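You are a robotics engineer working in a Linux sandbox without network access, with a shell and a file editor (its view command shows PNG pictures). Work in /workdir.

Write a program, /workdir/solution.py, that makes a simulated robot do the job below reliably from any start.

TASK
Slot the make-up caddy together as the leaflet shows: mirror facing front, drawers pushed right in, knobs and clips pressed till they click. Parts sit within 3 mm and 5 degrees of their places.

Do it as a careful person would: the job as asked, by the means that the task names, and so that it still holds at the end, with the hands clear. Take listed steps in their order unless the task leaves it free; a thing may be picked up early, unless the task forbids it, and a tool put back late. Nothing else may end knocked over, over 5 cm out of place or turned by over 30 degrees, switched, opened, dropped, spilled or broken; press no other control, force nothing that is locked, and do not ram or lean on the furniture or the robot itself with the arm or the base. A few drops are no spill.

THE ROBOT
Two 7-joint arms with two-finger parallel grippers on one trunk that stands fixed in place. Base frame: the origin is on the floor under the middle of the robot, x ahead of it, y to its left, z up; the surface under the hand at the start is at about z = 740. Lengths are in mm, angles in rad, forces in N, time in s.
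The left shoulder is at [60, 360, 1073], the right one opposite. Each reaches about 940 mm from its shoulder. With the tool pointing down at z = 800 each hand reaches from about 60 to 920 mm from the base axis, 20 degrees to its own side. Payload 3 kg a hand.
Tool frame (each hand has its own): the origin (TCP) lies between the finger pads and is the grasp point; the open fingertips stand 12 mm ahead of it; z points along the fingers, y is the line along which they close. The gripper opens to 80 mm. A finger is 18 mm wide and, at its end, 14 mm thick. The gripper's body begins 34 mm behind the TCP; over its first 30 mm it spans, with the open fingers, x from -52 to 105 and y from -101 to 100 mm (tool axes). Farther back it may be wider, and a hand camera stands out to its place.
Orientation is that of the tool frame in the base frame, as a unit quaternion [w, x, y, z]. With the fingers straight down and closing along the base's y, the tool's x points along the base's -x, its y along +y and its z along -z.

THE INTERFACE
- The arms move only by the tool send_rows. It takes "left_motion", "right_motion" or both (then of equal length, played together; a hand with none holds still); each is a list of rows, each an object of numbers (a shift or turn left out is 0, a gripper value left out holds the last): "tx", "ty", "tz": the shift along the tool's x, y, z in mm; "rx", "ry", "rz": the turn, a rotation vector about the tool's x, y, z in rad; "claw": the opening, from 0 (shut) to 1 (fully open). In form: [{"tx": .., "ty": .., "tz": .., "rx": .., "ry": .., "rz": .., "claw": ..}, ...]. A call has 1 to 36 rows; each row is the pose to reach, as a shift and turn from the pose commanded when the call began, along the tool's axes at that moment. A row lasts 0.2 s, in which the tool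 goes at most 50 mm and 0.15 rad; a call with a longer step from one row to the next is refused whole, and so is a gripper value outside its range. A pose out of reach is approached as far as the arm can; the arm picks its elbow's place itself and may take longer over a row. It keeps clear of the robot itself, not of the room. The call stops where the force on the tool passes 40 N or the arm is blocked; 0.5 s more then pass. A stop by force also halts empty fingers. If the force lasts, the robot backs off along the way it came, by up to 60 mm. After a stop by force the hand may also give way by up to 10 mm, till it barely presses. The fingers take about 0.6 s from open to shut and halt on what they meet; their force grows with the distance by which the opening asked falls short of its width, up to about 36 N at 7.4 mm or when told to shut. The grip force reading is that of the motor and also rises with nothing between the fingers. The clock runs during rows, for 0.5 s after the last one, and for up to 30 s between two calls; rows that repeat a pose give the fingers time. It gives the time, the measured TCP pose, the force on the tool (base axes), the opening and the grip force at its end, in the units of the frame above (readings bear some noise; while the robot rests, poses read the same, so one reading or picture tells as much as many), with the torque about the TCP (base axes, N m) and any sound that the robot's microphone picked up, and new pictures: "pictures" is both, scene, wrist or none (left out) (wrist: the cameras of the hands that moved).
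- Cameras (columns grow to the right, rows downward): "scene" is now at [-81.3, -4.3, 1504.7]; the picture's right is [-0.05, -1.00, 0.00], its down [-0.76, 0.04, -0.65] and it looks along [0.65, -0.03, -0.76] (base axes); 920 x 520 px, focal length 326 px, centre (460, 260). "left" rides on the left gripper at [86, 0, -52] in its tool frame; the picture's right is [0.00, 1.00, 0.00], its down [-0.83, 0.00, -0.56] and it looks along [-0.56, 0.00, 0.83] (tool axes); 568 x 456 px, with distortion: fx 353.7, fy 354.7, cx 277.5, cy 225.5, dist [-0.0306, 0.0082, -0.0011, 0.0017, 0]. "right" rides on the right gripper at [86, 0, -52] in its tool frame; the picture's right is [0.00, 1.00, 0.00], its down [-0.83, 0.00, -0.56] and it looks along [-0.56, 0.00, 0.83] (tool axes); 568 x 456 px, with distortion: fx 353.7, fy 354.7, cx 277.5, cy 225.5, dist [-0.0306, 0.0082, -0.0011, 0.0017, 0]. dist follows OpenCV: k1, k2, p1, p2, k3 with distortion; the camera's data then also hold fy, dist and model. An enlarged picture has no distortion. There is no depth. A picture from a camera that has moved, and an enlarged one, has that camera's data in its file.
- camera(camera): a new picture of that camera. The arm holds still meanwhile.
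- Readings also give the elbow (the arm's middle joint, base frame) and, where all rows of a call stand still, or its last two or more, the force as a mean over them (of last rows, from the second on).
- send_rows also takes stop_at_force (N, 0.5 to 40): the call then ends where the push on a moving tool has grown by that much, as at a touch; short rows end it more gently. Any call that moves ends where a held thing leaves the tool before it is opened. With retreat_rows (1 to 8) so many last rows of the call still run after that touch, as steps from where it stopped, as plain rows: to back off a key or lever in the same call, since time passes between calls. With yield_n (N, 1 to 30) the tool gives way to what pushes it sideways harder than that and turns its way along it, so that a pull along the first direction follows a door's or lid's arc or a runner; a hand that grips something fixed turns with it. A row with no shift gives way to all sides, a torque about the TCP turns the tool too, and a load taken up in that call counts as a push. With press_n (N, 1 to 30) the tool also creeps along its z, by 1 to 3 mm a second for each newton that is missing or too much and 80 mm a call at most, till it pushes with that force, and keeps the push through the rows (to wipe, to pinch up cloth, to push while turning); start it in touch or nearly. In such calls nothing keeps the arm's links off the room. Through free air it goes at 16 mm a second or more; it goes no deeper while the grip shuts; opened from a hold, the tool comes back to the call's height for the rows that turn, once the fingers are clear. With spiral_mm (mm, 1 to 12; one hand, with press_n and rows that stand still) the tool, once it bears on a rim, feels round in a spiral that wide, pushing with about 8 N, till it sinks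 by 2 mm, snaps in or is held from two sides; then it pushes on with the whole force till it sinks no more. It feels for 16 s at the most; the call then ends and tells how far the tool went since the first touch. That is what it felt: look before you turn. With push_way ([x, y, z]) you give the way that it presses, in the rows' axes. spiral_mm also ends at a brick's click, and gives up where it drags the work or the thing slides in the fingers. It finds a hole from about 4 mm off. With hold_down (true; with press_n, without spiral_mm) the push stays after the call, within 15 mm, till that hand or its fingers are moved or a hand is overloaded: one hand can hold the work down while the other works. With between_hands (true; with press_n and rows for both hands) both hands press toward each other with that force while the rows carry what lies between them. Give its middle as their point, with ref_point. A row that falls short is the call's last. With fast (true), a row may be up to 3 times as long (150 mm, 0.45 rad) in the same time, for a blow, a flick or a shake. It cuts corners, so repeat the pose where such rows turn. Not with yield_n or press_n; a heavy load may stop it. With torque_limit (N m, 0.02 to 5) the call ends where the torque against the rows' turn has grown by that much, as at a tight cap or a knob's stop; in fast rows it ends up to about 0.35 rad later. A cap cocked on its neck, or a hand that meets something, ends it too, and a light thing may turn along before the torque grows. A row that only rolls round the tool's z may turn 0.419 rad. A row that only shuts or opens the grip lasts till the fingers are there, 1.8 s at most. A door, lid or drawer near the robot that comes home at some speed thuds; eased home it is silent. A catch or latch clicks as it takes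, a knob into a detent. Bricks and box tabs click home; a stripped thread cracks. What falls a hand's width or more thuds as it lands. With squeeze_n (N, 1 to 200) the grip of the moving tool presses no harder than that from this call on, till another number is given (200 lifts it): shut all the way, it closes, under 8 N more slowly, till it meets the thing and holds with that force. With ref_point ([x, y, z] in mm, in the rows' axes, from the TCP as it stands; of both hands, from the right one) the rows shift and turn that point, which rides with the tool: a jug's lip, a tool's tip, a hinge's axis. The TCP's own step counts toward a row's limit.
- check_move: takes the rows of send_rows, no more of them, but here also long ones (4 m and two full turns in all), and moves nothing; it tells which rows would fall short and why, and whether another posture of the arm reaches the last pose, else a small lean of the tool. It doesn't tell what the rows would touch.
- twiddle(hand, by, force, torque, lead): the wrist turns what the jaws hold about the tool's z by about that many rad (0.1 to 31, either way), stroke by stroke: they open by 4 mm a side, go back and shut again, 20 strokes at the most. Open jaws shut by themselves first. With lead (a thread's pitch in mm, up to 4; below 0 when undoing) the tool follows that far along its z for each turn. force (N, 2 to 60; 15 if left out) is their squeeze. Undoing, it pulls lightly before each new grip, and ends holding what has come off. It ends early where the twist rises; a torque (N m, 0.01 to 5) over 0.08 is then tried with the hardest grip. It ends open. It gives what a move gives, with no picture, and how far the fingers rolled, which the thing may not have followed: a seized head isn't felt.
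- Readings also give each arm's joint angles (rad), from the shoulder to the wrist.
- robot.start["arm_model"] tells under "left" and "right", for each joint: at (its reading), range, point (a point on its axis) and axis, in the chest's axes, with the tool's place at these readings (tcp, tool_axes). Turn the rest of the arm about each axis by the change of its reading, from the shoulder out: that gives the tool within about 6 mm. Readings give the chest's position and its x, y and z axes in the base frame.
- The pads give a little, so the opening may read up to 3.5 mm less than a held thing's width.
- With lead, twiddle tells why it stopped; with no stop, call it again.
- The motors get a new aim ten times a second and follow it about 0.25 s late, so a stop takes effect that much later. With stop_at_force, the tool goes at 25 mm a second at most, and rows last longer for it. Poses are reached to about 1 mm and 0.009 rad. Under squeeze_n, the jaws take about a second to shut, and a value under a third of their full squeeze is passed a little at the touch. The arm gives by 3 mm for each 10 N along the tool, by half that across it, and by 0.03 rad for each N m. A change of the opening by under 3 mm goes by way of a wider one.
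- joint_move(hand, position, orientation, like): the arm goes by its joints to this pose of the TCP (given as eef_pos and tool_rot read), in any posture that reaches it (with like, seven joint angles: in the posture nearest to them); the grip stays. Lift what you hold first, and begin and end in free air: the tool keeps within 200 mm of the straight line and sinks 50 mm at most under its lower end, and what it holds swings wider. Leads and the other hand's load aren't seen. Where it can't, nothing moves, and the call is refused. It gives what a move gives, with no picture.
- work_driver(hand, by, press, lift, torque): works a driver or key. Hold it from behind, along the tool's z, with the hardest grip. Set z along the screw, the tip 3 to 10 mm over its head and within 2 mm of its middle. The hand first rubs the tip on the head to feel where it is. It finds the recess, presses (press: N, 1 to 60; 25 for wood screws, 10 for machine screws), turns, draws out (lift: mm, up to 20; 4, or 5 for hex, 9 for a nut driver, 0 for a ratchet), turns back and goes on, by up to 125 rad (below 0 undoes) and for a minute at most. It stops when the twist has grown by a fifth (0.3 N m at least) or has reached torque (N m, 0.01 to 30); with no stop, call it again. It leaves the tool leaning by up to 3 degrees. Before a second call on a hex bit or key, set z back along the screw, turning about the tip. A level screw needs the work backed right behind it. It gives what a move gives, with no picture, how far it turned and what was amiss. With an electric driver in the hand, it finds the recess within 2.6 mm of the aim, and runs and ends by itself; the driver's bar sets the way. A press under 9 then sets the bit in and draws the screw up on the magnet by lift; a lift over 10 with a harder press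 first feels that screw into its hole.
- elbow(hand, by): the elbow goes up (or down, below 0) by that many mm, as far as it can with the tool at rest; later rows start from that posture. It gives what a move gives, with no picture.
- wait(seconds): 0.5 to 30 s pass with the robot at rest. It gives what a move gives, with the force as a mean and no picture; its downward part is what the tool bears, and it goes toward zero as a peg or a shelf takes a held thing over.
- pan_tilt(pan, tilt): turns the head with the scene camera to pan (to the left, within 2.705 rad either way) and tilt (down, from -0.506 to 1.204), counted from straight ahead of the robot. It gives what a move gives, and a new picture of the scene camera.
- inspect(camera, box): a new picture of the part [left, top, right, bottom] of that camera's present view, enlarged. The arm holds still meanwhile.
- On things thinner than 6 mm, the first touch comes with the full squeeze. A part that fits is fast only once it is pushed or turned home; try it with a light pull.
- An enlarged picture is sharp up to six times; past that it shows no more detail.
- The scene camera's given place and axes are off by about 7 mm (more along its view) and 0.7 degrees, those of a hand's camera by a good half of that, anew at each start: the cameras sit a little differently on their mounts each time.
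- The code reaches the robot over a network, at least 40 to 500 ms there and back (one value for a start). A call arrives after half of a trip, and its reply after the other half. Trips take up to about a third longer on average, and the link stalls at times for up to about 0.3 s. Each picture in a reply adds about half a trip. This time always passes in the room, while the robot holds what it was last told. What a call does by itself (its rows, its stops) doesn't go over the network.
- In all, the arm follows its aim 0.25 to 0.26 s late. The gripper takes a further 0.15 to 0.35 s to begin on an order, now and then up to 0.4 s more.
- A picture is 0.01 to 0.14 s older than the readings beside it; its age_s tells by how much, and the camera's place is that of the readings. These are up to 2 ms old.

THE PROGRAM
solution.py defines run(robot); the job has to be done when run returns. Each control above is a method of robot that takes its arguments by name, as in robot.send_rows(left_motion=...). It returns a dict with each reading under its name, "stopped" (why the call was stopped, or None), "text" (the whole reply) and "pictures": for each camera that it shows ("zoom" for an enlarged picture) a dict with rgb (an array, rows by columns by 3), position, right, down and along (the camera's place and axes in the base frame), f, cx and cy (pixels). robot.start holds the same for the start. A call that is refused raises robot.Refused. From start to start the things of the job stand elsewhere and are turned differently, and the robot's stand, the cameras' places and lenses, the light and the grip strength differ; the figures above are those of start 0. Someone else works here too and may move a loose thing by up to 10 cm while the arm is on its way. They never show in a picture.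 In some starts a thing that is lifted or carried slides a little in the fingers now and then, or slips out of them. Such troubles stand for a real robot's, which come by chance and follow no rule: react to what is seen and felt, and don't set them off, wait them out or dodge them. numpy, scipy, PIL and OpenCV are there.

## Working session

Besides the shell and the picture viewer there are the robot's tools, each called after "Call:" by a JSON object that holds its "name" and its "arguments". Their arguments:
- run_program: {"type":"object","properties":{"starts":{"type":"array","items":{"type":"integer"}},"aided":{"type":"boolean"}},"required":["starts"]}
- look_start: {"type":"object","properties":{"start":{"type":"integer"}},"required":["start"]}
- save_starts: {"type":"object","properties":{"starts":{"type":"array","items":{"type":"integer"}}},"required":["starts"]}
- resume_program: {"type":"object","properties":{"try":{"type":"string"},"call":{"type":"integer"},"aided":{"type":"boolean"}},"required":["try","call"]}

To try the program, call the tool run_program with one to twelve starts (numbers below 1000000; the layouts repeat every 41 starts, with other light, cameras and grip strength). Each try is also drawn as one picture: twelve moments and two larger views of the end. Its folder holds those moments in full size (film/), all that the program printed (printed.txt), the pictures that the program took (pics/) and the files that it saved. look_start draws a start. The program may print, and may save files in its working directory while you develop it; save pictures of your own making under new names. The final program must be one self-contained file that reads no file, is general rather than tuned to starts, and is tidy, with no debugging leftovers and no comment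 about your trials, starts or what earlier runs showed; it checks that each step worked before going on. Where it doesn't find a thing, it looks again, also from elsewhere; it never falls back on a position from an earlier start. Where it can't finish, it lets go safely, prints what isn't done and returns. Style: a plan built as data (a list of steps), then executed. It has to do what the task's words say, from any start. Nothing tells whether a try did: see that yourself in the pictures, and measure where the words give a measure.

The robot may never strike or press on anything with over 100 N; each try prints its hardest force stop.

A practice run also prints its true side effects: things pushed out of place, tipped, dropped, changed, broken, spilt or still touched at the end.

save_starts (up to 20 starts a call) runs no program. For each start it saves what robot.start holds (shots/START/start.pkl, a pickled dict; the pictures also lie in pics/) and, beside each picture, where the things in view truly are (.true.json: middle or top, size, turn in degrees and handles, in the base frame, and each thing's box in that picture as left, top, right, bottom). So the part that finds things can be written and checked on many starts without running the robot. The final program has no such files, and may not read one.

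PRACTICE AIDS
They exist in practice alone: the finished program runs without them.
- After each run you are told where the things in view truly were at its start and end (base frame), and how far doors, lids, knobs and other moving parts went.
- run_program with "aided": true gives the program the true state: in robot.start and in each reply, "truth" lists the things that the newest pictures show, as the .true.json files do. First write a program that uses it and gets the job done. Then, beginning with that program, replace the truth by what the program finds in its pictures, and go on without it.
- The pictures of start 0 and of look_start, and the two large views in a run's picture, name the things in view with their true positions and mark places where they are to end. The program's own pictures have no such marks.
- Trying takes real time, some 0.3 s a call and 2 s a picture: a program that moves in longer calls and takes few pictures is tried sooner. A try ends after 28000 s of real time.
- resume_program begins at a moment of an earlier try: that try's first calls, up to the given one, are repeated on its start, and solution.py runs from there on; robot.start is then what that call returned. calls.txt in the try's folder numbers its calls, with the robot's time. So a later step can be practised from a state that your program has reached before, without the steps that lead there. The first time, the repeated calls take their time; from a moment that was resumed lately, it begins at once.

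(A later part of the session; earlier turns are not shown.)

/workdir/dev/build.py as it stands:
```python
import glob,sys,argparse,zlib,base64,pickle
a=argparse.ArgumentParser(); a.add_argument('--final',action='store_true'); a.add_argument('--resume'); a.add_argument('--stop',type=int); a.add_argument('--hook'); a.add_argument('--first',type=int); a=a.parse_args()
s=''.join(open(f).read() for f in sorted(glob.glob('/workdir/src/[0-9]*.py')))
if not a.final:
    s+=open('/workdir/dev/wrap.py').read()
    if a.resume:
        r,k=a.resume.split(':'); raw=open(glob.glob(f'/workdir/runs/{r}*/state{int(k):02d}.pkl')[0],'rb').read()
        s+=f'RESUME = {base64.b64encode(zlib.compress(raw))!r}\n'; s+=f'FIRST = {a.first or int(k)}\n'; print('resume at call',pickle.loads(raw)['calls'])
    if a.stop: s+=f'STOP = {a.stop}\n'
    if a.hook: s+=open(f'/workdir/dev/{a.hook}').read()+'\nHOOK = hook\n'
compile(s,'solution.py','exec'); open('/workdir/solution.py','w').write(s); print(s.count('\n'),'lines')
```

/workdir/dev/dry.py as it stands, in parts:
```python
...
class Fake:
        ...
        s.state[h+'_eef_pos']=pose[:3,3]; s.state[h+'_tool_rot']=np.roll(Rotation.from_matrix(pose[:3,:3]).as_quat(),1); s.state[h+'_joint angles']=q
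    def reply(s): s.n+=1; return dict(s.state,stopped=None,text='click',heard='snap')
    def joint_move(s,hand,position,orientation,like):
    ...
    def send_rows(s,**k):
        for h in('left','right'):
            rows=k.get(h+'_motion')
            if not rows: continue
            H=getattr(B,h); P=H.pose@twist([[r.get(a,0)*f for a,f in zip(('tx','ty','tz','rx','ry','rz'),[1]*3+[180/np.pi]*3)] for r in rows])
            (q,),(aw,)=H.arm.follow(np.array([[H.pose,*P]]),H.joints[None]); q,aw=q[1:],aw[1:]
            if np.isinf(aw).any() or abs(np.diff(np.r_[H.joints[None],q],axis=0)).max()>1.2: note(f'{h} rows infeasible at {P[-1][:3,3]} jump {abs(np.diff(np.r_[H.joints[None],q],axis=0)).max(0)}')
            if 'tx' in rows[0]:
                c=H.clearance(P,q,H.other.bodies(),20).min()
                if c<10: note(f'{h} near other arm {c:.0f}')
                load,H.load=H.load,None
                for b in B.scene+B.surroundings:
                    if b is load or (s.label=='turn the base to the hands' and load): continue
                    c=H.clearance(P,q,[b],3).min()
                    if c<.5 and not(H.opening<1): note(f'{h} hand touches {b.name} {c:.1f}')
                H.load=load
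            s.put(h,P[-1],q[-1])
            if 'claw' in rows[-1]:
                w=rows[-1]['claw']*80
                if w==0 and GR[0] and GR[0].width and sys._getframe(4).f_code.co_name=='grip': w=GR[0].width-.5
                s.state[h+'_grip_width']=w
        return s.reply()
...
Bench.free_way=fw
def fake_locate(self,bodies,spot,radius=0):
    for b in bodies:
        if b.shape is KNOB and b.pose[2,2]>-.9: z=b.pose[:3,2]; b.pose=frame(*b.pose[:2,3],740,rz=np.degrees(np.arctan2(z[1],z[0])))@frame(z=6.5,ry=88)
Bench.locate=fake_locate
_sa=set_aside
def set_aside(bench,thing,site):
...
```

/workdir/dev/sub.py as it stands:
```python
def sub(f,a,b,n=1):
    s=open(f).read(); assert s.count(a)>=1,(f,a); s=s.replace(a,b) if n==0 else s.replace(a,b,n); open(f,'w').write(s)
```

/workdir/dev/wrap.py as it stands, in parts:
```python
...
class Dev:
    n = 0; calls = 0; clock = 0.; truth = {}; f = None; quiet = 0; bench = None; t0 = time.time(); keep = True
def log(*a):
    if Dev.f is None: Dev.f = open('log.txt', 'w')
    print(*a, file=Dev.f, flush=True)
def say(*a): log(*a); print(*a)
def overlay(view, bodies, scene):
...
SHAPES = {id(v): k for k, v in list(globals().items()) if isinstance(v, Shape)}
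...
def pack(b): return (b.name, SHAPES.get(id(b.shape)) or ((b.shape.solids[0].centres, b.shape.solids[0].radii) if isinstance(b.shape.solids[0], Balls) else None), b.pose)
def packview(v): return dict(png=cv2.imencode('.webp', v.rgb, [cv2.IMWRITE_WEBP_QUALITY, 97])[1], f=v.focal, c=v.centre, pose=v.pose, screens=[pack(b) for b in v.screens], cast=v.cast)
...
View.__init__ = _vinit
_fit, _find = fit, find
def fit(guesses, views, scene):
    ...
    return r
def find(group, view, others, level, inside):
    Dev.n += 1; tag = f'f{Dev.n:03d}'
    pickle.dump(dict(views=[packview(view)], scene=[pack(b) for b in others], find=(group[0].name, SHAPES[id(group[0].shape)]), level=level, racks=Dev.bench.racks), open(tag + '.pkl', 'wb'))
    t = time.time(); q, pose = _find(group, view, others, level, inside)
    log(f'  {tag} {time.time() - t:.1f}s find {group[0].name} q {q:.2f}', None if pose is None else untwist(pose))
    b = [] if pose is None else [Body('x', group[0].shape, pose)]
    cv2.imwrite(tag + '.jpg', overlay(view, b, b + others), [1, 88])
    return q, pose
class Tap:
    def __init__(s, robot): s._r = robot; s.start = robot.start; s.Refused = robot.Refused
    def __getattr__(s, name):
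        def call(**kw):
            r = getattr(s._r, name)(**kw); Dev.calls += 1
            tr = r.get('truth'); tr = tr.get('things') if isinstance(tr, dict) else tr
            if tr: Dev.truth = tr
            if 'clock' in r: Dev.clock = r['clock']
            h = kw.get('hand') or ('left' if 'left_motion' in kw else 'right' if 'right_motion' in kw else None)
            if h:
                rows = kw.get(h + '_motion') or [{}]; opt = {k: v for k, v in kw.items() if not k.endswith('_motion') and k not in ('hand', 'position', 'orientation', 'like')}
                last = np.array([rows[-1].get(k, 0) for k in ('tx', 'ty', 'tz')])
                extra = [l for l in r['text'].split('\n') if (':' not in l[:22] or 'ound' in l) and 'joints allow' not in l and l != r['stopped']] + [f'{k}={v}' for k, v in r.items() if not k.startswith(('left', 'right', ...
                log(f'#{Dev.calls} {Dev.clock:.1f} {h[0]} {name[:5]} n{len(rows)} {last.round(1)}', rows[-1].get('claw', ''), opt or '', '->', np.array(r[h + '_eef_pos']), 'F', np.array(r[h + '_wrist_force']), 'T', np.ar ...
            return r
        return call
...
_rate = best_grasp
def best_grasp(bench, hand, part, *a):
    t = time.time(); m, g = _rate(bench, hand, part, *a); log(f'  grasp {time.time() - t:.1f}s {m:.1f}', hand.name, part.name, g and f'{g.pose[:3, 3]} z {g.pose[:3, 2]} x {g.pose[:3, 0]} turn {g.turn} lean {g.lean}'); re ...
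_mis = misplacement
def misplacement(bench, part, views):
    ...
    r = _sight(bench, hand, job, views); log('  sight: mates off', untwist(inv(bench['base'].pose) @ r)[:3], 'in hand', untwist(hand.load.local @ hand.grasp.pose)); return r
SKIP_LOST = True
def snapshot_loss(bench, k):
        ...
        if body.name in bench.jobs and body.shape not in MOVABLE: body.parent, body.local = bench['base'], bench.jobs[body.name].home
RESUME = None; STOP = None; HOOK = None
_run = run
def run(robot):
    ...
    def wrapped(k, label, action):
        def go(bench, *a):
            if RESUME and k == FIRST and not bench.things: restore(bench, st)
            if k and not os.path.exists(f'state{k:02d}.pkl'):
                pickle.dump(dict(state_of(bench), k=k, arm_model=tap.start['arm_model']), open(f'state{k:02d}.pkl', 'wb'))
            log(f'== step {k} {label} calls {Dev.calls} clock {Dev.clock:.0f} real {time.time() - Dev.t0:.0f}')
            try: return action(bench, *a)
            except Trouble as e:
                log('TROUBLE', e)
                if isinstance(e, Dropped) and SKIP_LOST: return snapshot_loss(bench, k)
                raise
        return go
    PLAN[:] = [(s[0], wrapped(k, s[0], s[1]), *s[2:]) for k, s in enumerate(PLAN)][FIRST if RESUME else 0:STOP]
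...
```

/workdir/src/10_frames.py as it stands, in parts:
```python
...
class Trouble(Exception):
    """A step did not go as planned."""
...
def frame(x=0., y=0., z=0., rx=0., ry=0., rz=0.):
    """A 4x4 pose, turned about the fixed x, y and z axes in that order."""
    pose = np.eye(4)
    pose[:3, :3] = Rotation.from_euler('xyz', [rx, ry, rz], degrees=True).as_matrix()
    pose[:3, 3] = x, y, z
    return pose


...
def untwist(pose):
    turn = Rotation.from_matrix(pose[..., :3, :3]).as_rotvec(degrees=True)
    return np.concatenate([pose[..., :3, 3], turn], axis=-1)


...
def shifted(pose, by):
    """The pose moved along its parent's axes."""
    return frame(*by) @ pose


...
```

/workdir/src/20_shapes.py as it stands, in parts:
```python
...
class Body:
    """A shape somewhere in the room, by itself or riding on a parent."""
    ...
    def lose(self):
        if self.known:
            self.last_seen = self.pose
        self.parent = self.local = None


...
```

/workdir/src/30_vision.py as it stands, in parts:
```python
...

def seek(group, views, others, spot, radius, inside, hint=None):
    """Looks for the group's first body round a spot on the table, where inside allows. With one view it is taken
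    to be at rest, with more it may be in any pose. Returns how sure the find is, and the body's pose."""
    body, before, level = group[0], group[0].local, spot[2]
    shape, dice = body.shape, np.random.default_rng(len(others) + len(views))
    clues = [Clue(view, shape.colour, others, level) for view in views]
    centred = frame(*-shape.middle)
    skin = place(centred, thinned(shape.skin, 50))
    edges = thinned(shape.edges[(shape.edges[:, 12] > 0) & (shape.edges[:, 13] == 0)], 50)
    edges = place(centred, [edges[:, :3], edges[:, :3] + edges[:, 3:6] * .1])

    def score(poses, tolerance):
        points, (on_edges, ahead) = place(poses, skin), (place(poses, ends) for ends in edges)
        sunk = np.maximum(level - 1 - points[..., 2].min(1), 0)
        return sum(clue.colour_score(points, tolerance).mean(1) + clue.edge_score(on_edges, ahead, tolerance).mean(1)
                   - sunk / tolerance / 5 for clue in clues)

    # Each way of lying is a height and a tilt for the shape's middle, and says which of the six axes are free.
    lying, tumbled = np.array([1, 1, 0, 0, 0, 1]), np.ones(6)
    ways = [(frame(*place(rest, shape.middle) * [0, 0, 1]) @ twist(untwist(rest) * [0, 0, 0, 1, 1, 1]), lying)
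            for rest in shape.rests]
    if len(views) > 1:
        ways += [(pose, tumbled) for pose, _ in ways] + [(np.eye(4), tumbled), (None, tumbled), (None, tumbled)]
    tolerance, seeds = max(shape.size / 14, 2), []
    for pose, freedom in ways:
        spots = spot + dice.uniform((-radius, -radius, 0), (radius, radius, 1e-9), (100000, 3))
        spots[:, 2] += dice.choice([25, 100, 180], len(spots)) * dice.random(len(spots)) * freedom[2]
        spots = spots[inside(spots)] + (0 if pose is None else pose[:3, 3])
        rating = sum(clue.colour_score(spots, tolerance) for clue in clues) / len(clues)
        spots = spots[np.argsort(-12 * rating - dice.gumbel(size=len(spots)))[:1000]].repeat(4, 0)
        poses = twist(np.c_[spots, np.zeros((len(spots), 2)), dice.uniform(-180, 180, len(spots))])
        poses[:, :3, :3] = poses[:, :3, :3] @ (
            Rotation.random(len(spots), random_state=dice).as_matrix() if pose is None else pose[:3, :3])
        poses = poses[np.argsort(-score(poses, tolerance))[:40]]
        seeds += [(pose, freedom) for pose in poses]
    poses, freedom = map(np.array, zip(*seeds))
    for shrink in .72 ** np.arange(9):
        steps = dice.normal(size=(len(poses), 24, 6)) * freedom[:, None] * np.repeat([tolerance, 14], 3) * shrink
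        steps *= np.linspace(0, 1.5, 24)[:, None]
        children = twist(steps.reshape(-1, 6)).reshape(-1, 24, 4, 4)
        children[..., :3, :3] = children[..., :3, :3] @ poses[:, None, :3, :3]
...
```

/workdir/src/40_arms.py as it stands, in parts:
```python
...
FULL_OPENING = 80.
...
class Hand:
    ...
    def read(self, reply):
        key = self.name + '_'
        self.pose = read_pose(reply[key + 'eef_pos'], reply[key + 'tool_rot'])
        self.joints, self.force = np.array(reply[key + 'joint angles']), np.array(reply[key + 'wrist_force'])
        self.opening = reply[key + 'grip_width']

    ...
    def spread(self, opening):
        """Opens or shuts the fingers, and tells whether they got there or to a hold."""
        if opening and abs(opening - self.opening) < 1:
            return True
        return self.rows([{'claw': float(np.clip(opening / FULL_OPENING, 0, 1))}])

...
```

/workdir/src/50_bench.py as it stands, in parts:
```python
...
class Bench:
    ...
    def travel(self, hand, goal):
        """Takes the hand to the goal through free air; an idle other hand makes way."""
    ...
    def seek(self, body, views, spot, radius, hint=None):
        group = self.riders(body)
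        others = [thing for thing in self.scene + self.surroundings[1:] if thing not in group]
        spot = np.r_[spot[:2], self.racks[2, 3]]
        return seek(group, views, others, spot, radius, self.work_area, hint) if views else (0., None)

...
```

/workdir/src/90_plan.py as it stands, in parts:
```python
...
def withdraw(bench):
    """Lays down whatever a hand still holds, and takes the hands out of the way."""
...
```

```bash
cd /workdir; cat src/77_room.py src/80_set.py
```

```text
# ---------------------------------------------------------------------- making room

ALL_ROUND = range(0, 360, 15)
TURNS = (0, 45, -45, 90, -90, 135, -135, 180)
KNOB_GRASPS = (grips([(0, 0, 14)], (54, 35), 14, yaw=90, back=6, turns=ALL_ROUND)
               + grips([(0, 0, 13)], (66, 56, 80), 14, yaw=90, back=9, turns=(90, 270)))
CLIP_GRASPS = grips([(0, 0, 16)], (0, 15, -15, 30, -30), 25, yaw=90, turns=(0, 180))
FRONT_LANE = Shape(None, [block(-90, 90, -230, -64, -12, 50)], step=0)      # where the drawers are lined up
REAR_LANE = Shape(None, [block(-100, 100, 64, 250, 50, 100)], step=0)       # where a hand backs the caddy

MOVABLE = (KNOB, CLIP, CUP, DRAWER)


def loose_things(bench):
    return [body for body in bench.scene if body.shape in MOVABLE and not body.parent]


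def upset(shape, pose):
    """Whether a thing has to be turned over before it can be set in."""
    return pose[2, 2] < (-.9 if shape is KNOB else .9)


def ways_to_move(bench, thing):
    """Grasps for moving a loose thing, each set with its pose over a spot as it is let go, and as it then lies."""
    spot, level = frame(*thing.middle[:2], min(thing.points[:, 2])), bench.racks[2, 3]
    if upset(thing.shape, thing.pose) and thing.shape is KNOB:
        yield (grips([(0, 0, .5)], (145, 135, 157), 12, yaw=90, back=8, turns=ALL_ROUND),
               frame(z=8, rx=108) @ frame(z=-14.5), frame(y=14.5, z=6.5, ry=88, rz=-90))
    elif upset(thing.shape, thing.pose):
        possible = roomy(all_grasps(thing.shape), thing.pose, bench.obstacles(bench.left, [thing]))
        for rest in map(thing.shape.standing, (np.eye(4), frame(rx=90), frame(rx=-90))):
            if rest[2, 2] > thing.pose[2, 2] + .1:
                yield cheapest(roomy(possible, raised(spot @ rest, level - spot[2, 3]), bench.surroundings[:1]), 40), rest, rest
        return
    if thing.shape is CUP:
        grasps = grips([(0, 0, 96)], (0, 20, -20), 38) + grips([(0, 0, 96)], (0, 20, -20), 48, yaw=90)
    elif thing.shape is DRAWER:
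        grasps = (grips([(43.25, 0, 31), (-43.25, 0, 31)], (0, 20, -20), 3.5, yaw=90)
                  + grips([(0, 48.25, 31)], (0, 20, -20), 3.5))
    else:
        grasps = []
        for yaw in range(0, 180, 15):
            width = np.ptp(place(inv(spot @ frame(rz=yaw)), thing.points)[:, 1])
            height = max(np.ptp(thing.points[:, 2]) * (thing.pose[2, 3] > level + 20), 15)
            for grasp in grips([(0, 0, height)], (0, 15, -15, 30, -30), width, yaw):
                grasps.append(replace(grasp, pose=inv(thing.pose) @ spot @ grasp.pose, cost=grasp.cost + width / 8 - 1.5,
                                      leeway=width - 8))
    yield grasps, inv(spot) @ thing.pose, inv(spot) @ thing.pose


def merit(bench, job, part=None):
    """How well the job's part, or a twin of it, can be taken and set in as things stand, and by which hand."""
    part, path = part or bench[job.part], job.path(bench['base'].pose)
    loose = [body for body in loose_things(bench) if body.name != part.name]
    if part.shape is DRAWER and room_for(part.shape.skin, np.array(path[:2]), loose, 5).min() < 4:
        return -np.inf, ''
    return max((best_grasp(bench, getattr(bench, hand), part, job.grasps, path)[0], hand) for hand in job.hands)


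def finished(bench, site):
    """The bench as it will be with the boards and drawers in the caddy at the site."""
    future = bench.imagined({'base': site})
    future.things.update({name: Body(name, bench[name].shape, job.home, future['base'])
                          for name, job in bench.jobs.items() if bench[name].shape not in (KNOB, CLIP, CUP)})
    return future


def free_spots(bench, hand, thing, site):
    """Places on the table that suit the hand and have room all round, the best first."""
    others = [body for body in {*bench.scene, *finished(bench, site).scene} if body.name != thing.name]
    others += [Body('lane', lane, site) for lane in (FRONT_LANE, REAR_LANE)[:1 + (thing.shape is CUP)]]
    spots = twist([(x, hand.side * y, bench.racks[2, 3], 0, 0, 0) for x in range(390, 740, 20) for y in range(40, 400, 20)])
    spots = spots[bench.work_area(spots[:, :3, 3] + [-60, hand.side * (60 if hand.side > 0 else 130), 0])]
    room = np.minimum(room_for(np.array([[0, 0, 8.]]), spots, others, 200) - thing.shape.size / 2 + 75,
                      room_for(np.array([[0, 0, 80.]]), spots, others, 200))
    wish = (450, hand.side * (300 if hand.name in bench.jobs[thing.name].hands else 100))
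    cost = np.linalg.norm(spots[:, :2, 3] - wish, axis=1) + 8 * np.maximum(115 - room, 0)
    for _ in range(4):
        spot = spots[cost.argmin()]
        yield spot
        cost[np.linalg.norm(spots[:, :3, 3] - spot[:3, 3], axis=1) < 60] = np.inf


def moves(bench, thing, site):
    """Ways to put a loose thing elsewhere: hand, grasps, its pose as it is let go and as it then lies."""
    hands = sorted(bench.hands, key=lambda hand: hand.name not in bench.jobs[thing.name].hands)
    for (grasps, *poses), hand in itertools.product(ways_to_move(bench, thing), hands):
        taking = best_grasp(bench, hand, thing, grasps, [thing.pose])[0]
        if np.isfinite(taking):
            for spot, turn in itertools.product(free_spots(bench, hand, thing, site), TURNS):
                goal, lying = (spot @ frame(rz=turn) @ pose for pose in poses)
                if best_grasp(bench, hand, thing, grasps, [raised(goal, 40), goal])[0] > min(taking - 1, -4):
                    yield hand, grasps, goal, lying


def set_aside(bench, thing, site):
    """Puts a loose thing where it is out of the way and good to take. Tells whether there was a way to."""
    future, best = finished(bench, site), None
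    for hand, grasps, goal, lying in moves(bench, thing, site):
        if merit(future.imagined({thing.name: lying}), bench.jobs[thing.name])[0] > AWKWARD:
            best = hand, grasps, goal
            break
        if not best and np.any(np.greater(gap(goal, thing.pose), 70)):
            best = hand, grasps, goal
        if best and upset(thing.shape, lying):
            break
    if best:
        hand, grasps, goal = best
        take(bench, hand, thing, grasps, [raised(goal, 40), goal])
        put_down(bench, hand, goal)
    return bool(best)


def put_down(bench, hand, goal):
    """Puts the load on the table, and looks how it has come to lie."""
    thing, tool = hand.load, goal @ inv(hand.load.local)
    bench.travel(hand, raised(tool, 40))
    hand.line(raised(tool, 15))
    hand.line(tool, pace=2, stop_at_force=4)
    let_go(hand, None)
    bench.examine(thing, thing.pose)
    if not thing.known:
        bench.locate([thing], goal[:3, 3], 120)


def lay_down(bench, hand):
    """Puts the load on a free spot: in a pose of rest if the grip allows, or else as near to one as it can."""
    part = hand.load
    spots = [spot @ frame(rz=turn) for spot in free_spots(bench, hand, part, bench['base'].pose) for turn in TURNS]
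    for attitude in [*part.shape.rests, *(frame(rx=roll) @ DOWN @ part.local for roll in (45, -45, 0))]:
        goals = np.array(spots) @ part.shape.standing(attitude)
        tools = goals @ inv(part.local)
        joints, awkward = hand.arm.solve(tools)
        awkward[hand.clearance(raised(tools, 1.5), joints, bench.obstacles(hand), 3, hand.grasp.opening) < 1.2] = np.inf
        if np.isfinite(awkward).any():
            return put_down(bench, hand, goals[awkward.argmin()])
    raise Trouble(f'there is no place to lay the {part.name} down')


def clear_site(bench, turned):
    """Sets aside what lies on the caddy's site, or could not be taken from beside the finished caddy."""
    site = bench['base'].pose if turned else choose_site(bench, movable=MOVABLE)
    for thing in loose_things(bench):
        near = room_for(BASE_RIM, site[None], [thing], 80)[0] < (75 if thing.shape is CUP else 20)
        near |= turned and REAR_LANE.nearness(place(inv(site), thing.points), 20).min() < 20
        small = thing.shape in (KNOB, CLIP) and thing.middle[2] < bench.racks[2, 3] + 20
        if near or small and merit(finished(bench, site), bench.jobs[thing.name])[0] < AWKWARD:
            set_aside(bench, thing, site)


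def make_room(bench, job):
    """Sees to it that the job's part can be taken as the job wants, and returns the hand for that, or None.
    Of loose parts that are alike, the one that is best to take gets the job's name."""
    part = bench[job.part]
    for _ in range(4):
        loose = sorted(loose_things(bench), key=lambda body: np.linalg.norm(body.middle - part.middle))
        twins = [body for body in loose if body.shape is part.shape] if part in loose else [part]
        (rating, hand), best = max(((merit(bench, job, twin), twin) for twin in twins), key=lambda rated: rated[0])
        if np.isfinite(rating):
            part.local, best.local = best.local, part.local
            return getattr(bench, hand)
        in_the_way = (body for body in loose if body is part or np.isfinite(merit(bench.imagined({body.name: None}), job)[0]))
        if not any(set_aside(bench, body, bench['base'].pose) for body in in_the_way):
            break
    return None


def fetch(bench, job):
    """Gets the job's part into a hand that holds it as the job wants, and returns that hand."""
    part = bench[job.part]
    if part.parent not in bench.hands:
        hand = make_room(bench, job)
        if hand:
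            take(bench, hand, part, job.grasps, job.path(bench['base'].pose))
        else:
            pick_up(bench, job)
    for _ in range(5):
        hand = part.parent
        if hand.name in job.hands and any(hand.grasp.pose is grasp.pose for grasp in job.grasps):
            return hand
        if not hand_over(bench, job):
            lay_down(bench, hand)
            break
    raise Trouble(f'the {part.name} is not held as it has to be')


# ---------------------------------------------------------------------- setting a part in

ON_TABLE = np.array([1.5, 1.5, .4, .05, .05, .6])
IN_PLACE = np.array([.5, .5, .4, .7, .7, .3])


@dataclass
class Job:
    """How one part gets to its place. Offsets are (x, y, z and turns) from home, in the caddy's frame."""
    part: str
    hands: tuple
    home: np.ndarray
    grasps: list
    approach: list          # offsets on the way to the last one, at which the part is lined up
    entry: tuple = ()       # offsets from there on to where it is let go, if that is not home
    mates: tuple = ()       # the parts it has to meet, if not just the base
    way: tuple = (0, 0, -1)
    force: float = 8.
    pushes: tuple = ()      # how the fingertips can push it home
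    backstop: tuple = ()    # how the other hand backs the back board meanwhile
    clicks: bool = False
    play: tuple = (0, 0, 0)     # how far from home nothing guides it

    def pose(self, offset):
        """The part's pose in the caddy's frame at that offset."""
        return frame(*(self.home[:3, 3] + offset[:3]), *offset[3:]) @ frame(*-self.home[:3, 3]) @ self.home

    @property
    def last(self):
        return self.entry[-1] if self.entry else (0, 0, 0)

    def path(self, caddy):
        """The part's poses on its way into the caddy."""
        return [caddy @ self.pose(offset) for offset in (*self.approach, *self.entry, self.last)]


def see_caddy(bench, views):
    """Fits the caddy to the views."""
    base = bench['base']
    base.pose = levelled(base.pose, bench.racks[2, 3] + 12)
    if track(bench.riders(base), ON_TABLE, (6, 6, 1, 1, 1, 6), views, bench.scene) < .5:
        raise Trouble('the caddy is not where it was')


def sight(bench, hand, job, views):
    """Fits the held part and the caddy to the views. Returns the frame that the part has to be brought to."""
    part, base = hand.load, bench['base']
    mates = [bench[name] for name in job.mates]
    see_caddy(bench, views)
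    if track([part], in_hand_spread(part), (4, 1, 4, 1, 4, 1), views, bench.scene, hand.pose) < .45:
        raise Trouble(f'the {part.name} is not seen in the hand')
    refine([Guess([part], in_hand_spread(part) / 2, hand.pose),
            Guess([b for b in bench.riders(base) if b not in mates], ON_TABLE / 2)]
           + [Guess([mate], IN_PLACE, base.pose @ frame(*bench.jobs[mate.name].home[:3, 3])) for mate in mates],
           views, bench.scene)
    offsets = []
    for mate in mates:
        nearest = mate.shape.skin[part.shape.nearness(place(inv(part.pose) @ mate.pose, mate.shape.skin), 200).argmin()]
        offsets.append(place(mate.pose, nearest) - place(base.pose @ bench.jobs[mate.name].home, nearest))
    return shifted(base.pose, np.mean(offsets, 0)) if mates else base.pose


def post_observer(bench, hand, points, poses):
    """Brings the other hand's camera to where it sees the points across this hand's line of sight, while this
    hand is at the first of the poses. It stays out of the way of all the poses."""
    joints = hand.arm.follow(np.array([[hand.pose, *poses]]), hand.joints[None])[0][0, 1:]
    stages = [hand.bodies(pose, posture) for pose, posture in zip(poses, joints)]
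    middle = points.mean(0)
    own = unit((poses[0] @ hand.camera.mount)[:3, 3] - middle)

    def across(eye):
        return np.linalg.norm(np.cross(unit(eye - middle), own)) + .3 * abs(unit(eye - middle) @ poses[0][:3, 1])

    pose = bench.vantage(hand.other, points, slopes=(22, 35, 48), distances=(290, 380),
                         avoid=sum(stages, hand.bodies()), screens=stages[0], merit=across)
    if pose is None:
        raise Trouble('there is no place to watch from')
    if gap(pose, hand.other.pose)[0] > 5:
        bench.travel(hand.other, pose)
    hand.other.spread(FULL_OPENING)


def both_views(bench, hand, part):
    """Pictures of the part and the caddy by both hands, and a close one of a small part."""
    points = padded(np.vstack([part.points, bench['base'].points]), 8)
    views = [hand.picture(points), hand.other.picture(points)]
    if part.shape.size < 50:
        views.append(hand.other.picture(padded(part.points, 45)))
    return views


def reach_for(bench, hand, part, touching, way, later):
    """Brings the shut fingers to 12 mm short of the part. Returns the pose, in its frame, at which they touch it."""
    touch = best_grasp(bench, hand, part, touching, [part.pose, later])[1]
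    if not touch:
        raise Trouble(f'there is no room to push on the {part.name}')
    pose = part.pose @ touch.pose
    pose = shifted(pose, -way * ((FINGER.skin * [1, 0, 1] - [0, 0, TIP]) @ (way @ pose[:3, :3])).max())
    start = shifted(pose, -12 * way)
    bench.travel(hand, backed(start, 40))
    hand.spread(0)
    hand.line(start, pace=10)
    return inv(part.pose) @ pose


def draw_back(hand, way):
    hand.line(shifted(hand.pose, -10 * way), pace=4)
    hand.line(backed(hand.aimed, 60))


def feed(hand, goal, way, beyond, force):
    """Takes a part along its way to the goal, aiming so far beyond it. Where it rubs, the hand goes on from
    where the part has led it."""
    for _ in range(5):
        before = hand.pose
        ran = hand.line(shifted(goal, beyond * way), pace=2, stop_at_force=force)
        missing = (goal - hand.pose)[:3, 3] @ way
        if ran or missing < 2 or (hand.pose - before)[:3, 3] @ way < 2:
            return
        goal = shifted(hand.pose, missing * way)


def press_till_click(hand, way):
    """Presses harder, and rocks the part a little, until a click is heard. Tells whether it was."""
    give = .15 + .15 * (way @ hand.pose[:3, 2]) ** 2        # mm for each N
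    pressed, pivot = shifted(hand.pose, 24 * give * way), frame(*place(hand.load.local, hand.load.shape.middle))
    for angle in (0, 2.5, -2.5, 5, -5):
        if 'snap' in hand.heard or not hand.line(pressed @ pivot @ frame(ry=angle) @ inv(pivot), pace=1.5):
            break
    return 'snap' in hand.heard


def enter(bench, hand, job, tool, way):
    """Takes the lined-up part in. Tells whether it got there; if not, it is drawn out again."""
    beyond = 0 if any(job.last) else job.force * (.5 if job.backstop else .3)
    passed = [hand.aimed]
    for pose in map(tool, job.entry[:-1]):
        if not hand.line(pose, pace=2, stop_at_force=job.force):
            break
        passed.append(pose)
    else:
        feed(hand, tool(job.last), way, beyond, job.force)
    missing = (tool(job.last) - hand.pose)[:3, 3]
    arrived = np.linalg.norm(missing - way * min(missing @ way, 0)) < 3
    if job.clicks:
        arrived = 'snap' in hand.heard or arrived and (press_till_click(hand, way) or bool(job.pushes))
    if arrived:
        hand.ease()
    else:
        hand.line(*passed[::-1], pace=4)
    return arrived


def set_in(bench, hand, job):
    """Brings the held part to where it is let go."""
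    part, base, back_board = hand.load, bench['base'], bench['back board']
    target, lined_up = base.pose, job.approach[-1]

    def tool(offset):
        return target @ job.pose(offset) @ inv(part.local)

    bench.travel(hand, tool(job.approach[0]))
    watched = np.vstack([place(target @ job.pose(offset), thinned(part.shape.skin, count))
                         for offset, count in ((lined_up, 200), (job.last, 100))])
    for attempt in range(3):
        post_observer(bench, hand, watched, [tool(lined_up), tool(job.last), backed(tool(job.last), 70)])
        if not attempt and len(job.approach) > 1:
            target = sight(bench, hand, job, both_views(bench, hand, part))
            hand.line(*map(tool, job.approach), pace=5, stop_at_force=6)
        target = sight(bench, hand, job, both_views(bench, hand, part))
        way = target[:3, :3] @ job.way
        if job.backstop:
            touch = reach_for(bench, hand.other, back_board, job.backstop, -way, back_board.pose)
            hand.other.line(shifted(back_board.pose @ touch, -3 * way), pace=1, stop_at_force=2)
        hand.trim(tool(lined_up))
        arrived = enter(bench, hand, job, tool, way)
        if job.backstop:
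            draw_back(hand.other, -way)
        if arrived:
            if job.backstop:
                base.pose = shifted(base.pose, way * ((hand.pose - tool(job.last))[:3, 3] @ way))
            return
    hand.line(*map(tool, job.approach[::-1]), pace=5, stop_at_force=6)
    hand.grasp = replace(hand.grasp, pose=inv(part.local))      # it is no longer trusted as the job's grasp
    raise Trouble(f'the {part.name} does not go in')


def push_home(bench, hand, job):
    """Pushes a part the rest of its way with the fingertips."""
    part, caddy = bench[job.part], bench['base'].pose
    way = caddy[:3, :3] @ job.way
    home = shifted(part.pose, way * ((caddy @ job.home - part.pose)[:3, 3] @ way))
    touch = reach_for(bench, hand, part, job.pushes, way, home)
    hand.line(shifted(home @ touch, (2 + .3 * job.force * abs(way[2])) * way), pace=2, stop_at_force=job.force)
    part.pose = home
    draw_back(hand, way)
    hand.spread(FULL_OPENING)


def shift_home(bench, hand, job):
    """Lifts a part that stands free a little, and puts it down on its place."""
    part, base = bench[job.part], bench['base']
    grip(bench, hand, part, job.grasps, [part.pose])
    goal = base.pose @ job.home @ inv(part.local)
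    hand.line(raised(hand.aimed, 3), raised(goal, 3), pace=2)
    hand.trim(raised(goal, 3))
    hand.line(goal, pace=1, stop_at_force=4)
    let_go(hand, base)
    hand.spread(FULL_OPENING)


def misplacement(bench, part, views):
    """How far (mm, degrees) the views show a part in the caddy to be from its home."""
    job, base = bench.jobs[part.name], bench['base']
    see_caddy(bench, views)
    spread = np.r_[.5 + 2 * np.abs(job.way) + job.play, .7, .7, .7]
    anchor = frame(*part.middle) @ frame(rz=heading(base.pose))
    support = track([part], spread, (5, 5, 2, 4, 4, 4), views, bench.scene, anchor)
    middle = frame(*part.shape.middle)
    return gap(job.home @ middle, part.local @ middle) if support > .5 else (np.inf, np.inf)


def check(bench, hand, job):
    """Makes sure that a part sits in its place, and helps it there if it is short of it."""
    part = bench[job.part]
    for tolerance in (2, 2, 2.4, 2.8):
        with hand.reserved():
            post_observer(bench, hand, part.points, [hand.pose])
        distance, angle = misplacement(bench, part, both_views(bench, hand, part))
        if job.clicks and 'snap' in hand.heard and np.isfinite(distance) or not job.clicks and distance < tolerance and angle < 4:
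            print(f'{part.name}: {distance:.1f} mm and {angle:.1f} degrees from its place')
            part.local = part.local if any(job.play) else job.home
            return
        if np.isinf(distance):
            break
        if any(job.play):
            shift_home(bench, hand, job)
        elif job.pushes:
            push_home(bench, hand, job)
    part.lose()
    raise Trouble(f'the {part.name} does not sit right')


def adopt(bench, job, within):
    """Counts a loose part to the caddy if it is no farther than that from its home, on its way in."""
    part, home = bench[job.part], bench['base'].pose @ job.home
    shape, way = part.shape, bench['base'].pose[:3, :3] @ job.way
    short = np.clip((place(home, shape.middle) - part.middle) @ way, 0, within)
    seen = inv(shifted(home, -short * way)) @ part.pose
    marked = shape.mark is None or shape is CUP or np.linalg.norm((place(seen, shape.mark[:, :3]) - shape.mark[:, :3]).mean(0)) < 5
    if shape.nearness(place(seen, shape.skin), 5).max() < 3 and marked:
        part.parent, part.pose = bench['base'], shifted(home, -short * way)


def mount(bench, job):
    """Fetches a part, sets it in and checks it. Called again, it goes on from how things stand."""
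    part, base = bench[job.part], bench['base']
    if not part.parent and (not job.clicks or 'snap' in bench.left.heard):
        adopt(bench, job, 2)
    if not part.parent and job.pushes and not job.clicks and np.isinf(merit(bench, job)[0]):
        adopt(bench, job, 50)
    if part.parent is base:
        hand = getattr(bench, job.hands[0])
        bench.look(hand, part.points)
    else:
        hand = fetch(bench, job)
        with hand.reserved():
            set_in(bench, hand, job)
            let_go(hand, base)
            hand.spread(FULL_OPENING)
    check(bench, hand, job)
```

```bash
cd /workdir; cat src/90_plan.py; cat dev/lib.py; cat dev/replay.py; cat dev/show.sh
```

```text
# ---------------------------------------------------------------------- the plan

LEFT, RIGHT = ('left',), ('right',)
SIDES = {'right': 1, 'left': -1}
POST_WALLS, SIDE_WALLS = ('right post wall', 'left post wall'), ('right side wall', 'left side wall')
POST_GRASPS = grips([(20, 0, 150)], (0, 10, -10))
LEANS = (0, 3, -3)


def post_wall_job(side):
    return Job(f'{side} post wall', LEFT, frame(48.5 * SIDES[side], rz=90), POST_GRASPS,
               [(0, 0, 110), (0, 0, 12)], pushes=touches([(20, 0, 160.5)], (0,), yaw=90))


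def side_wall_job(side):
    return Job(f'{side} side wall', LEFT, frame(113.5 * SIDES[side], rz=90),
               grips([(38, 0, 75), (47, 0, 75)], (30, 20)),
               [(0, 0, 110), (0, 0, 12)], pushes=touches([(40, 0, 84)], (30, 20)))


def back_board_job():
    return Job('back board', RIGHT, frame(y=47),
               grips([(x, 0, 82) for x in (0, 12, -12, 70, -70)], (0, 15, -15, 30, -30, 45, -45), turns=(0, 180), leans=LEANS),
               [(0, 0, 180), (0, 0, 93)], mates=POST_WALLS + SIDE_WALLS, force=12,
               pushes=touches([(12, 0, 84), (-12, 0, 84)], (0,)))


def pocket_front_job(side):
    out = SIDES[side]
    return Job(f'{side} pocket front', LEFT, frame(87.5 * out, -46, rz=90 - 90 * out), grips([(10.5, 0, 48)], (0,)),
               [(3 * out, 0, 110), (3 * out, 0, 55)], [(.3 * out, 0, 55), (0, 0, 4.5)],
               pushes=touches([(11, 0, 44)], (0,)))


def divider_job(side):
    out = SIDES[side]
    return Job(f'{side} divider', LEFT, frame(87.5 * out, rz=90 - 90 * out), grips([(1.5, 0, 64)], (20,)),
               [(3 * out, 0, 175), (3 * out, 0, 73)], [(.3 * out, 0, 73), (0, 0, 0)],
               pushes=touches([(0, 0, 64)], (20,)))


def shelf_job():
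    return Job('shelf', RIGHT, frame(0, -3.3, 44),
               grips([(-20.5, -34.75, z) for z in (8, 13.5)], (3,), 25.5, turns=(0, 180)), [(0, -42, 78, 0, 20)],
               [(0, -42, 24, 0, 20), (0, -42, 20), (0, -42, .7), (0, -36, .7)], POST_WALLS, (0, 1, 0), 8,
               touches([(0, -47.5, 2.5)], (-60, -50), yaw=90))


def window_board_job():
    return Job('window board', RIGHT, frame(0, -7, 89), grips([(0, -39.9, z) for z in (9, 13.5)], (0, 10, -10), 21.75),
               [(0, 0, 100, 0, 20), (0, 0, 31, 0, 20), (0, 0, 28), (0, 0, 11)], mates=POST_WALLS,
               pushes=touches([(0, -39.9, 5)], (0,)))


def drawer_job(which, floor, headroom):
    lift = headroom / 2
    return Job(f'{which} drawer', RIGHT, frame(0, -5.5, floor),
               grips([(x, -27, 33) for x in (43.25, -43.25)], (-30, -20, -38), 3.5, yaw=90),
               [(0, -125, 30), (0, -114, lift)], [(0, -42, lift)], POST_WALLS, (0, 1, 0), 8,
               touches([(0, -50, 24)], (-50, -40, -60), yaw=90))


def knob_job(which, floor):
    level = floor + 18.5
    return Job(f'{which} knob', RIGHT, frame(0, -55.5, level, rx=90),
               KNOB_GRASPS,
               [(0, -40, 0), (0, -14, 0)], mates=(f'{which} drawer',), way=(0, 1, 0), force=20,
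               backstop=touches([(0, 2.5, level)], (50, 40, 60), yaw=90), clicks=True)


def mirror_job():
    return Job('mirror', LEFT, frame(0, 20, 112), grips([(0, 0, 73)], (0, 15, -15, 30, -30, 45, -45), 6, leans=LEANS),
               [(0, 0, 70), (0, 0, 28)], mates=POST_WALLS, force=5, pushes=touches([(0, 0, 74)], (0,)))


def clip_job(side):
    return Job(f'{side} clip', RIGHT + LEFT, frame(48.5 * SIDES[side], 20, 151.8, rz=90),
               CLIP_GRASPS,
               [(0, 0, 50), (0, 0, 16)], mates=(f'{side} post wall',), force=20,
               pushes=touches([(0, -4 * SIDES[side], 12.5)], (0,), yaw=90), clicks=True)


def cup_job():
    return Job('cup', LEFT, frame(-81, 23.5), grips([(-7, 0, 100.5)], (-25, -35), 38, turns=(0, 180)),
               [(-5, 0, 180), (-3, 0, 95)], force=5, play=(2, 1, 0))


PLAN = [
    ('find the parts', survey),
    ('right post wall', mount, post_wall_job('right')),
    ('clear the site', clear_site, False),
    ('turn the base to the hands', turn_caddy, 'right post wall', POST_GRASPS),
    ('left post wall', mount, post_wall_job('left')),
    ('clear round the caddy', clear_site, True),
    ('right side wall', mount, side_wall_job('right')),
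    ('left side wall', mount, side_wall_job('left')),
    ('back board', mount, back_board_job()),
    ('right pocket front', mount, pocket_front_job('right')),
    ('left pocket front', mount, pocket_front_job('left')),
    ('right divider', mount, divider_job('right')),
    ('left divider', mount, divider_job('left')),
    ('shelf', mount, shelf_job()),
    ('window board', mount, window_board_job()),
    ('lower drawer', mount, drawer_job('lower', 0, 1.8)),
    ('upper drawer', mount, drawer_job('upper', 49, 3)),
    ('lower knob', mount, knob_job('lower', 0)),
    ('upper knob', mount, knob_job('upper', 49)),
    ('mirror', mount, mirror_job()),
    ('right clip', mount, clip_job('right')),
    ('left clip', mount, clip_job('left')),
    ('cup', mount, cup_job()),
]
JOBS = [step[2] for step in PLAN if step[1] is mount]


def regroup(bench, label):
    """Gets the hands clear after a trouble, and looks where the caddy and any lost things are."""
    for hand in bench.hands:
        hand.line(backed(hand.pose, 30), pace=5, stop_at_force=8)
    for hand in bench.hands:
        bench.park(hand)
    if label == PLAN[0][0]:
        return
    base = bench['base']
    view = base.known and bench.look_with_either(base.points, distances=(320,))
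    if not view or track(bench.riders(base), ON_TABLE, (6, 6, 1, 1, 1, 6), [view], bench.scene) < .5:
        bench.locate([base], (base.pose if base.known else base.last_seen)[:3, 3])
    for body in bench.things.values():
        if body.local is None:
            bench.locate([body], body.last_seen[:3, 3])
            if body.name != label:
                adopt(bench, bench.jobs[body.name], 2)
            for other in loose_things(bench):
                if other is not body and np.linalg.norm(other.middle - body.middle) < body.shape.size / 2 + 80:
                    view = bench.look_with_either(other.points)
                    if view and not recheck(bench, other, [view]):
                        bench.locate([other], other.middle)
    for hand in bench.hands:
        if hand.load and hand.load.name != label:
            lay_down(bench, hand)


def persist(bench, label, action, *arguments):
    """Carries out one step of the plan, starting it anew after a trouble. Tells whether it is done."""
    patience = 10
    while patience > 0:
        try:
            if patience < 10:
                regroup(bench, label)
            action(bench, *arguments)
            return True
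        except Exception as trouble:
            print(f'{label}: {trouble}.')
            patience -= 5 if isinstance(trouble, Missing) else 1
    return False


def withdraw(bench):
    """Lays down whatever a hand still holds, and takes the hands out of the way."""
    for hand, step in itertools.product(bench.hands, (lay_down, Bench.park)):
        try:
            if hand.load or step is not lay_down:
                step(bench, hand)
        except Exception as trouble:
            print(f'{hand.name} hand: {trouble}.')


def run(robot):
    bench = Bench(robot, JOBS)
    for index, step in enumerate(PLAN):
        if not persist(bench, *step):
            print('Not done: ' + '; '.join(label for label, *_ in PLAN[index:]) + '.')
            break
    else:
        print('The caddy is assembled.')
    withdraw(bench)
import glob,sys,pickle,time,json
import numpy as np,cv2
sys.path.insert(0,'/workdir/dev')
from mont import mont
for _f in sorted(glob.glob('/workdir/src/[0-9]*.py')):
    exec(compile(open(_f).read(),_f,'exec'))
def load(f): return pickle.load(open(f,'rb'))
def overlay(view,bodies,scene,scale=2,flip=True,gain=1.2):
    im=cv2.resize(np.clip(view.rgb[...,::-1]*gain,0,255).astype(np.uint8),None,fx=scale,fy=scale,interpolation=cv2.INTER_CUBIC)
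    P,D=view.edges_of(bodies,scene)
    if len(P):
        px,d,n=view.across(P,D); off,cl=view.nearest_edge(px,n,1.5)
        ok=(cl>.3)&(abs(off)<2*np.hypot(.4,.15*view.focal/d))
        for p,o in zip(px,ok):
            cv2.circle(im,tuple(np.int32(((p+.5)*scale-.5)*16)),int(8*scale),(0,255,0) if o else (0,0,255),-1,cv2.LINE_AA,4)
    return np.ascontiguousarray(im[::-1,::-1]) if flip and view.pose[2,1]>0 else im
def oldview(f,h,cal=True):
    import meas
    d=load('/workdir/runs/'+f+'.pkl'); p=meas.L0(f,h) if cal else d['pic']
    T=aim(p['position'],p['along'],p['down']); v=View(p,T); v.state=d['state']; v.extra=d['extra']; return v
def toolpose(st,h):
    T=np.eye(4); q=st[h+'_tool_rot']; T[:3,:3]=Rotation.from_quat([*q[1:],q[0]]).as_matrix(); T[:3,3]=st[h+'_eef_pos']; return T
np.set_printoptions(precision=2,suppress=True,linewidth=170)
def rectify(view,T,ur,vr,s=5,w=0,outline=None,gain=1.3,grid=10):
    """T: frame whose x,y span the plane"""
    u=np.arange(ur[0],ur[1],1/s); v=np.arange(vr[1],vr[0],-1/s)
    U,V=np.meshgrid(u,v); px=view.project(place(T,np.stack([U,V,U*0+w],-1)))[0].astype('f')
    im=np.clip(cv2.remap(np.ascontiguousarray(view.rgb[...,::-1]),px,None,cv2.INTER_CUBIC)*gain,0,255).astype(np.uint8)
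    ov=im.copy()
    if grid:
        for a in np.arange(np.ceil(ur[0]/grid)*grid,ur[1],grid):
            c=int(round((a-ur[0])*s)); cv2.line(ov,(c,0),(c,im.shape[0]),(255,255,0),1); cv2.putText(im,f'{a:g}',(c+1,10),0,0.35,(0,255,255),1)
        for a in np.arange(np.ceil(vr[0]/grid)*grid,vr[1],grid):
            c=int(round((vr[1]-a)*s)); cv2.line(ov,(0,c),(im.shape[1],c),(255,255,0),1); cv2.putText(im,f'{a:g}',(0,c-1),0,0.35,(0,255,255),1)
        im=cv2.addWeighted(im,.85,ov,.15,0)
    for loop in outline or []:
        p=np.c_[(loop[:,0]-ur[0])*s,(vr[1]-loop[:,1])*s]
        cv2.polylines(im,[np.int32(p*16)],True,(0,255,0),1,cv2.LINE_AA,4)
    return im
"""dry run from a saved state: python dev/replay.py RUN STEP [N]"""
import sys
RUN,K=sys.argv[1],int(sys.argv[2]); N=int(sys.argv[3]) if len(sys.argv)>3 and sys.argv[3][0]!='-' else 1
sys.argv=[a for a in sys.argv if a[0]=='-']; sys.argv.insert(0,'x')
exec(open('/workdir/dev/dry.py').read())
st=load(glob.glob(f'/workdir/runs/{RUN}*/state{K:02d}.pkl')[0]); n=int(glob.glob(f'/workdir/runs/{RUN}*')[0].split('start')[1])
begin(n%41%30)
B.things={nm:Body(nm,eval(s),l) for nm,s,l,p in st['things']}
for nm,s,l,p in st['things']: B[nm].parent=B.things.get(p)
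set_racks(B,st['racks'])
_j=Hand.jump
def jump(h,pose,q):
    P=h.arm.forward(np.linspace(h.joints,q,20))[0][:,:3,3]
    builtins.print('      jump',h.name,h.pose[:3,3],h.joints,'->',pose[:3,3],pose[:3,2],q,'low',P[:,2].min().round()); _j(h,pose,q)
Hand.jump=jump
for label,action,*args in PLAN[K:K+N]:
    R.label=label; builtins.print(label); action(B,*args)
#!/bin/bash
# show.sh RUN FROM [TO]
sed -n "/== step $2 /,/== step ${3:-99} \|^end clock/p" /workdir/runs/$1*/log.txt | grep -v "send_ n1 .*w [2-8][0-9]\.\|joint n1.*w [0-9.]* *$" | sed "s/ T \[[^]]*\]//; s/{'stop_at_force': \([0-9.]*\)}/<\1>/; s/  */ /g; s/send_ //" | cut -c1-${W:-170}
```

```bash
cd /workdir; python - <<'EOF'
exec(open('dev/sub.py').read())
f='dev/wrap.py'
s=open(f).read()
a=s.index('def find(group, view'); b=s.index('class Tap:')
s=s[:a]+'''def seek(group, views, others, spot, radius, inside, hint=None):
    Dev.n += 1; tag = f'f{Dev.n:03d}'
    pickle.dump(dict(views=[packview(v) for v in views], scene=[pack(b) for b in others], find=(group[0].name, SHAPES[id(group[0].shape)]), riders=[(b.name, SHAPES[id(b.shape)], b.local) for b in group[1:]], spot=spot, radius=radius, hint=hint, racks=Dev.bench.racks), open(tag + '.pkl', 'wb'))
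    t = time.time(); q, pose = _seek(group, views, others, spot, radius, inside, hint)
    log(f'  {tag} {time.time() - t:.1f}s seek {group[0].name} views {len(views)} r {radius:.0f} q {q:.2f}', None if pose is None else untwist(pose))
    b = [] if pose is None else [Body('x', group[0].shape, pose)]
    ims = [overlay(v, b, b + others) for v in views]
    cv2.imwrite(tag + '.jpg', np.hstack([cv2.resize(i, (i.shape[1] * 684 // i.shape[0], 684)) for i in ims]), [1, 88])
    return q, pose
_mc = mark_contrast
def mark_contrast(view, body, scene):
    r = _mc(view, body, scene)
    if r is not None: log(f'  mark {body.name} {r:.2f}', untwist(body.pose))
    return r
_meeting = meeting
def meeting(bench, giver, grasps, later):
    t = time.time(); Dev.quiet += 1
    try: r = _meeting(bench, giver, grasps, later)
    finally: Dev.quiet -= 1
    log(f'  meeting {time.time() - t:.1f}s {len(grasps)} grasps', r and (untwist(r[0]), untwist(r[1].pose))); return r
def logged(name, quiet=False):
    f = globals()[name]
    def g(*a, **k):
        t = time.time(); log(f'  > {name}', *[getattr(x, 'name', None) or getattr(x, 'part', '') for x in a[1:] if not isinstance(x, np.ndarray)]); r = f(*a, **k); log(f'  < {name} {time.time() - t:.0f}s', getattr(r, 'name', r)); return r
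    globals()[name] = g
for _n in ('hand_over', 'pick_up', 'set_aside', 'lay_down', 'shift_home', 'push_home', 'make_room'): logged(_n)
_regroup = regroup
def regroup(bench, label):
    log('  > regroup')
    try: _regroup(bench, label)
    except Exception as e: log('TROUBLE in regroup', e if isinstance(e, Trouble) else traceback.format_exc()); raise
    log('  < regroup')
'''+s[b:]
s=s.replace('_fit, _find = fit, find','_fit, _seek = fit, seek')
a=s.index('SKIP_LOST = True'); b=s.index('RESUME = None')
s=s[:a]+'''DROPS = {}      # part name -> (offset of its middle from the racks frame or 'caddy', ...)
_set_in = set_in
def set_in(bench, hand, job):
    if job.part in DROPS:
        how = DROPS.pop(job.part); part = hand.load
        spot = (bench['base'].pose if how[0] == 'caddy' else bench.racks) @ frame(*how[1:4])
        tool = shifted(hand.pose, spot[:3, 3] - part.middle)
        bench.travel(hand, tool); say('DEV DROP', job.part, how)
        hand.spread(FULL_OPENING); hand.load = None; part.lose()
        raise Trouble('dev drop')
    return _set_in(bench, hand, job)
KEEP_GOING = True
_persist = persist
def persist(bench, label, action, *a):
    ok = _persist(bench, label, action, *a)
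    if not ok and KEEP_GOING and label != 'find the parts':
        say('GAVE UP', label); Dev.gave_up += 1
        for b in bench.things.values():
            if b.local is None: b.local = frame(2000, 0, 0)
        withdraw(bench)
        return Dev.gave_up < 3 and 'wall' not in label and 'turn' not in label
    return ok
'''+s[b:]
s=s.replace("keep = True","keep = True; gave_up = 0")
s=s.replace('''            except Trouble as e:
                log('TROUBLE', e)
                if isinstance(e, Dropped) and SKIP_LOST: return snapshot_loss(bench, k)
                raise
''','''            except Exception as e:
                log('TROUBLE', e if isinstance(e, Trouble) else traceback.format_exc())
                raise
''')
s=s.replace("m, g = _rate(bench, hand, part, *a); log(","m, g = _rate(bench, hand, part, *a)\n    if not Dev.quiet and sys._getframe(1).f_code.co_name != 'moves': log(").replace("lean {g.lean}'); return m, g","lean {g.lean}')\n    return m, g")
open(f,'w').write(s)

f='dev/dry.py'
sub(f,"dict(s.state,stopped=None,text='click',heard='snap')","dict(s.state,stopped=None,text='click',heard='snap',clock=s.n)")
sub(f,"f_code.co_name=='grip': w=","f_code.co_name=='close_on': w=")
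sub(f,"def fake_locate(self,bodies,spot,radius=0):","def fake_locate(self,bodies,spot,radius=0,closely=True):")
sub(f,"Bench.locate=fake_locate","Bench.locate=fake_locate\nBench.examine=lambda self,b,pose: fake_locate(self,[b],0)")
EOF
python dev/build.py --stop 1; (time python dev/dry.py 0 1) 2>&1 | tail -30 &  (time python dev/replay.py 022_start12 15 2 ) 2>&1 | tail -30; wait
```

```text
2694 lines
lower drawer
      jump right [ 340. -390. 1215.] [-0.11 -0.88 -0.    2.44  0.    1.57 -0.11] -> [ 455.5  -443.63 1215.  ] [ 0.47  0.16 -0.87] [-0.94 -0.84  0.44  2.48  0.79  1.2   2.01] low 1215.0
   ! lower drawer : right hand touches room wall -13.9
Traceback (most recent call last):
  File "/workdir/dev/replay.py", line 17, in <module>
    R.label=label; builtins.print(label); action(B,*args)
                                          ~~~~~~^^^^^^^^^
  File "/workdir/src/80_set.py", line 270, in mount
    set_in(bench, hand, job)
    ~~~~~~^^^^^^^^^^^^^^^^^^
  File "/workdir/src/80_set.py", line 164, in set_in
    bench.travel(hand, tool(job.approach[0]))
    ~~~~~~~~~~~~^^^^^^^^^^^^^^^^^^^^^^^^^^^^^
  File "/workdir/src/50_bench.py", line 94, in travel
    raise NoWay(f'there is no free way for the {hand.name} hand')
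NoWay: there is no free way for the right hand

real	0m4.901s
user	0m4.547s
sys	0m0.310s
== start 0
     aside clear the site : right clip [668.83  -8.86 746.25] -> [430.   320.   746.25] True 3s
     aside left divider : cup [702. 384. 790.] -> [530. 380. 790.] True 1s
   ! left clip : right near other arm 10
   site [485.   -64.99   0.  ] calls 486 56s
== start 1
     aside clear the site : right clip [ 746.46 -108.15  746.25] -> [ 410.   -380.    746.25] True 3s
     aside clear the site : lower knob [641.59  -2.6  746.67] -> [ 670.   -200.    746.67] True 7s
     right back board -7.7 1.0s [70.  0. 82.] z [-0.26  0.   -0.97] x [-0.97  0.    0.26] turn 0 lean 3
   site [485.   -64.99  -0.  ] calls 484 54s

real	1m51.089s
user	1m50.814s
sys	0m0.215s
```

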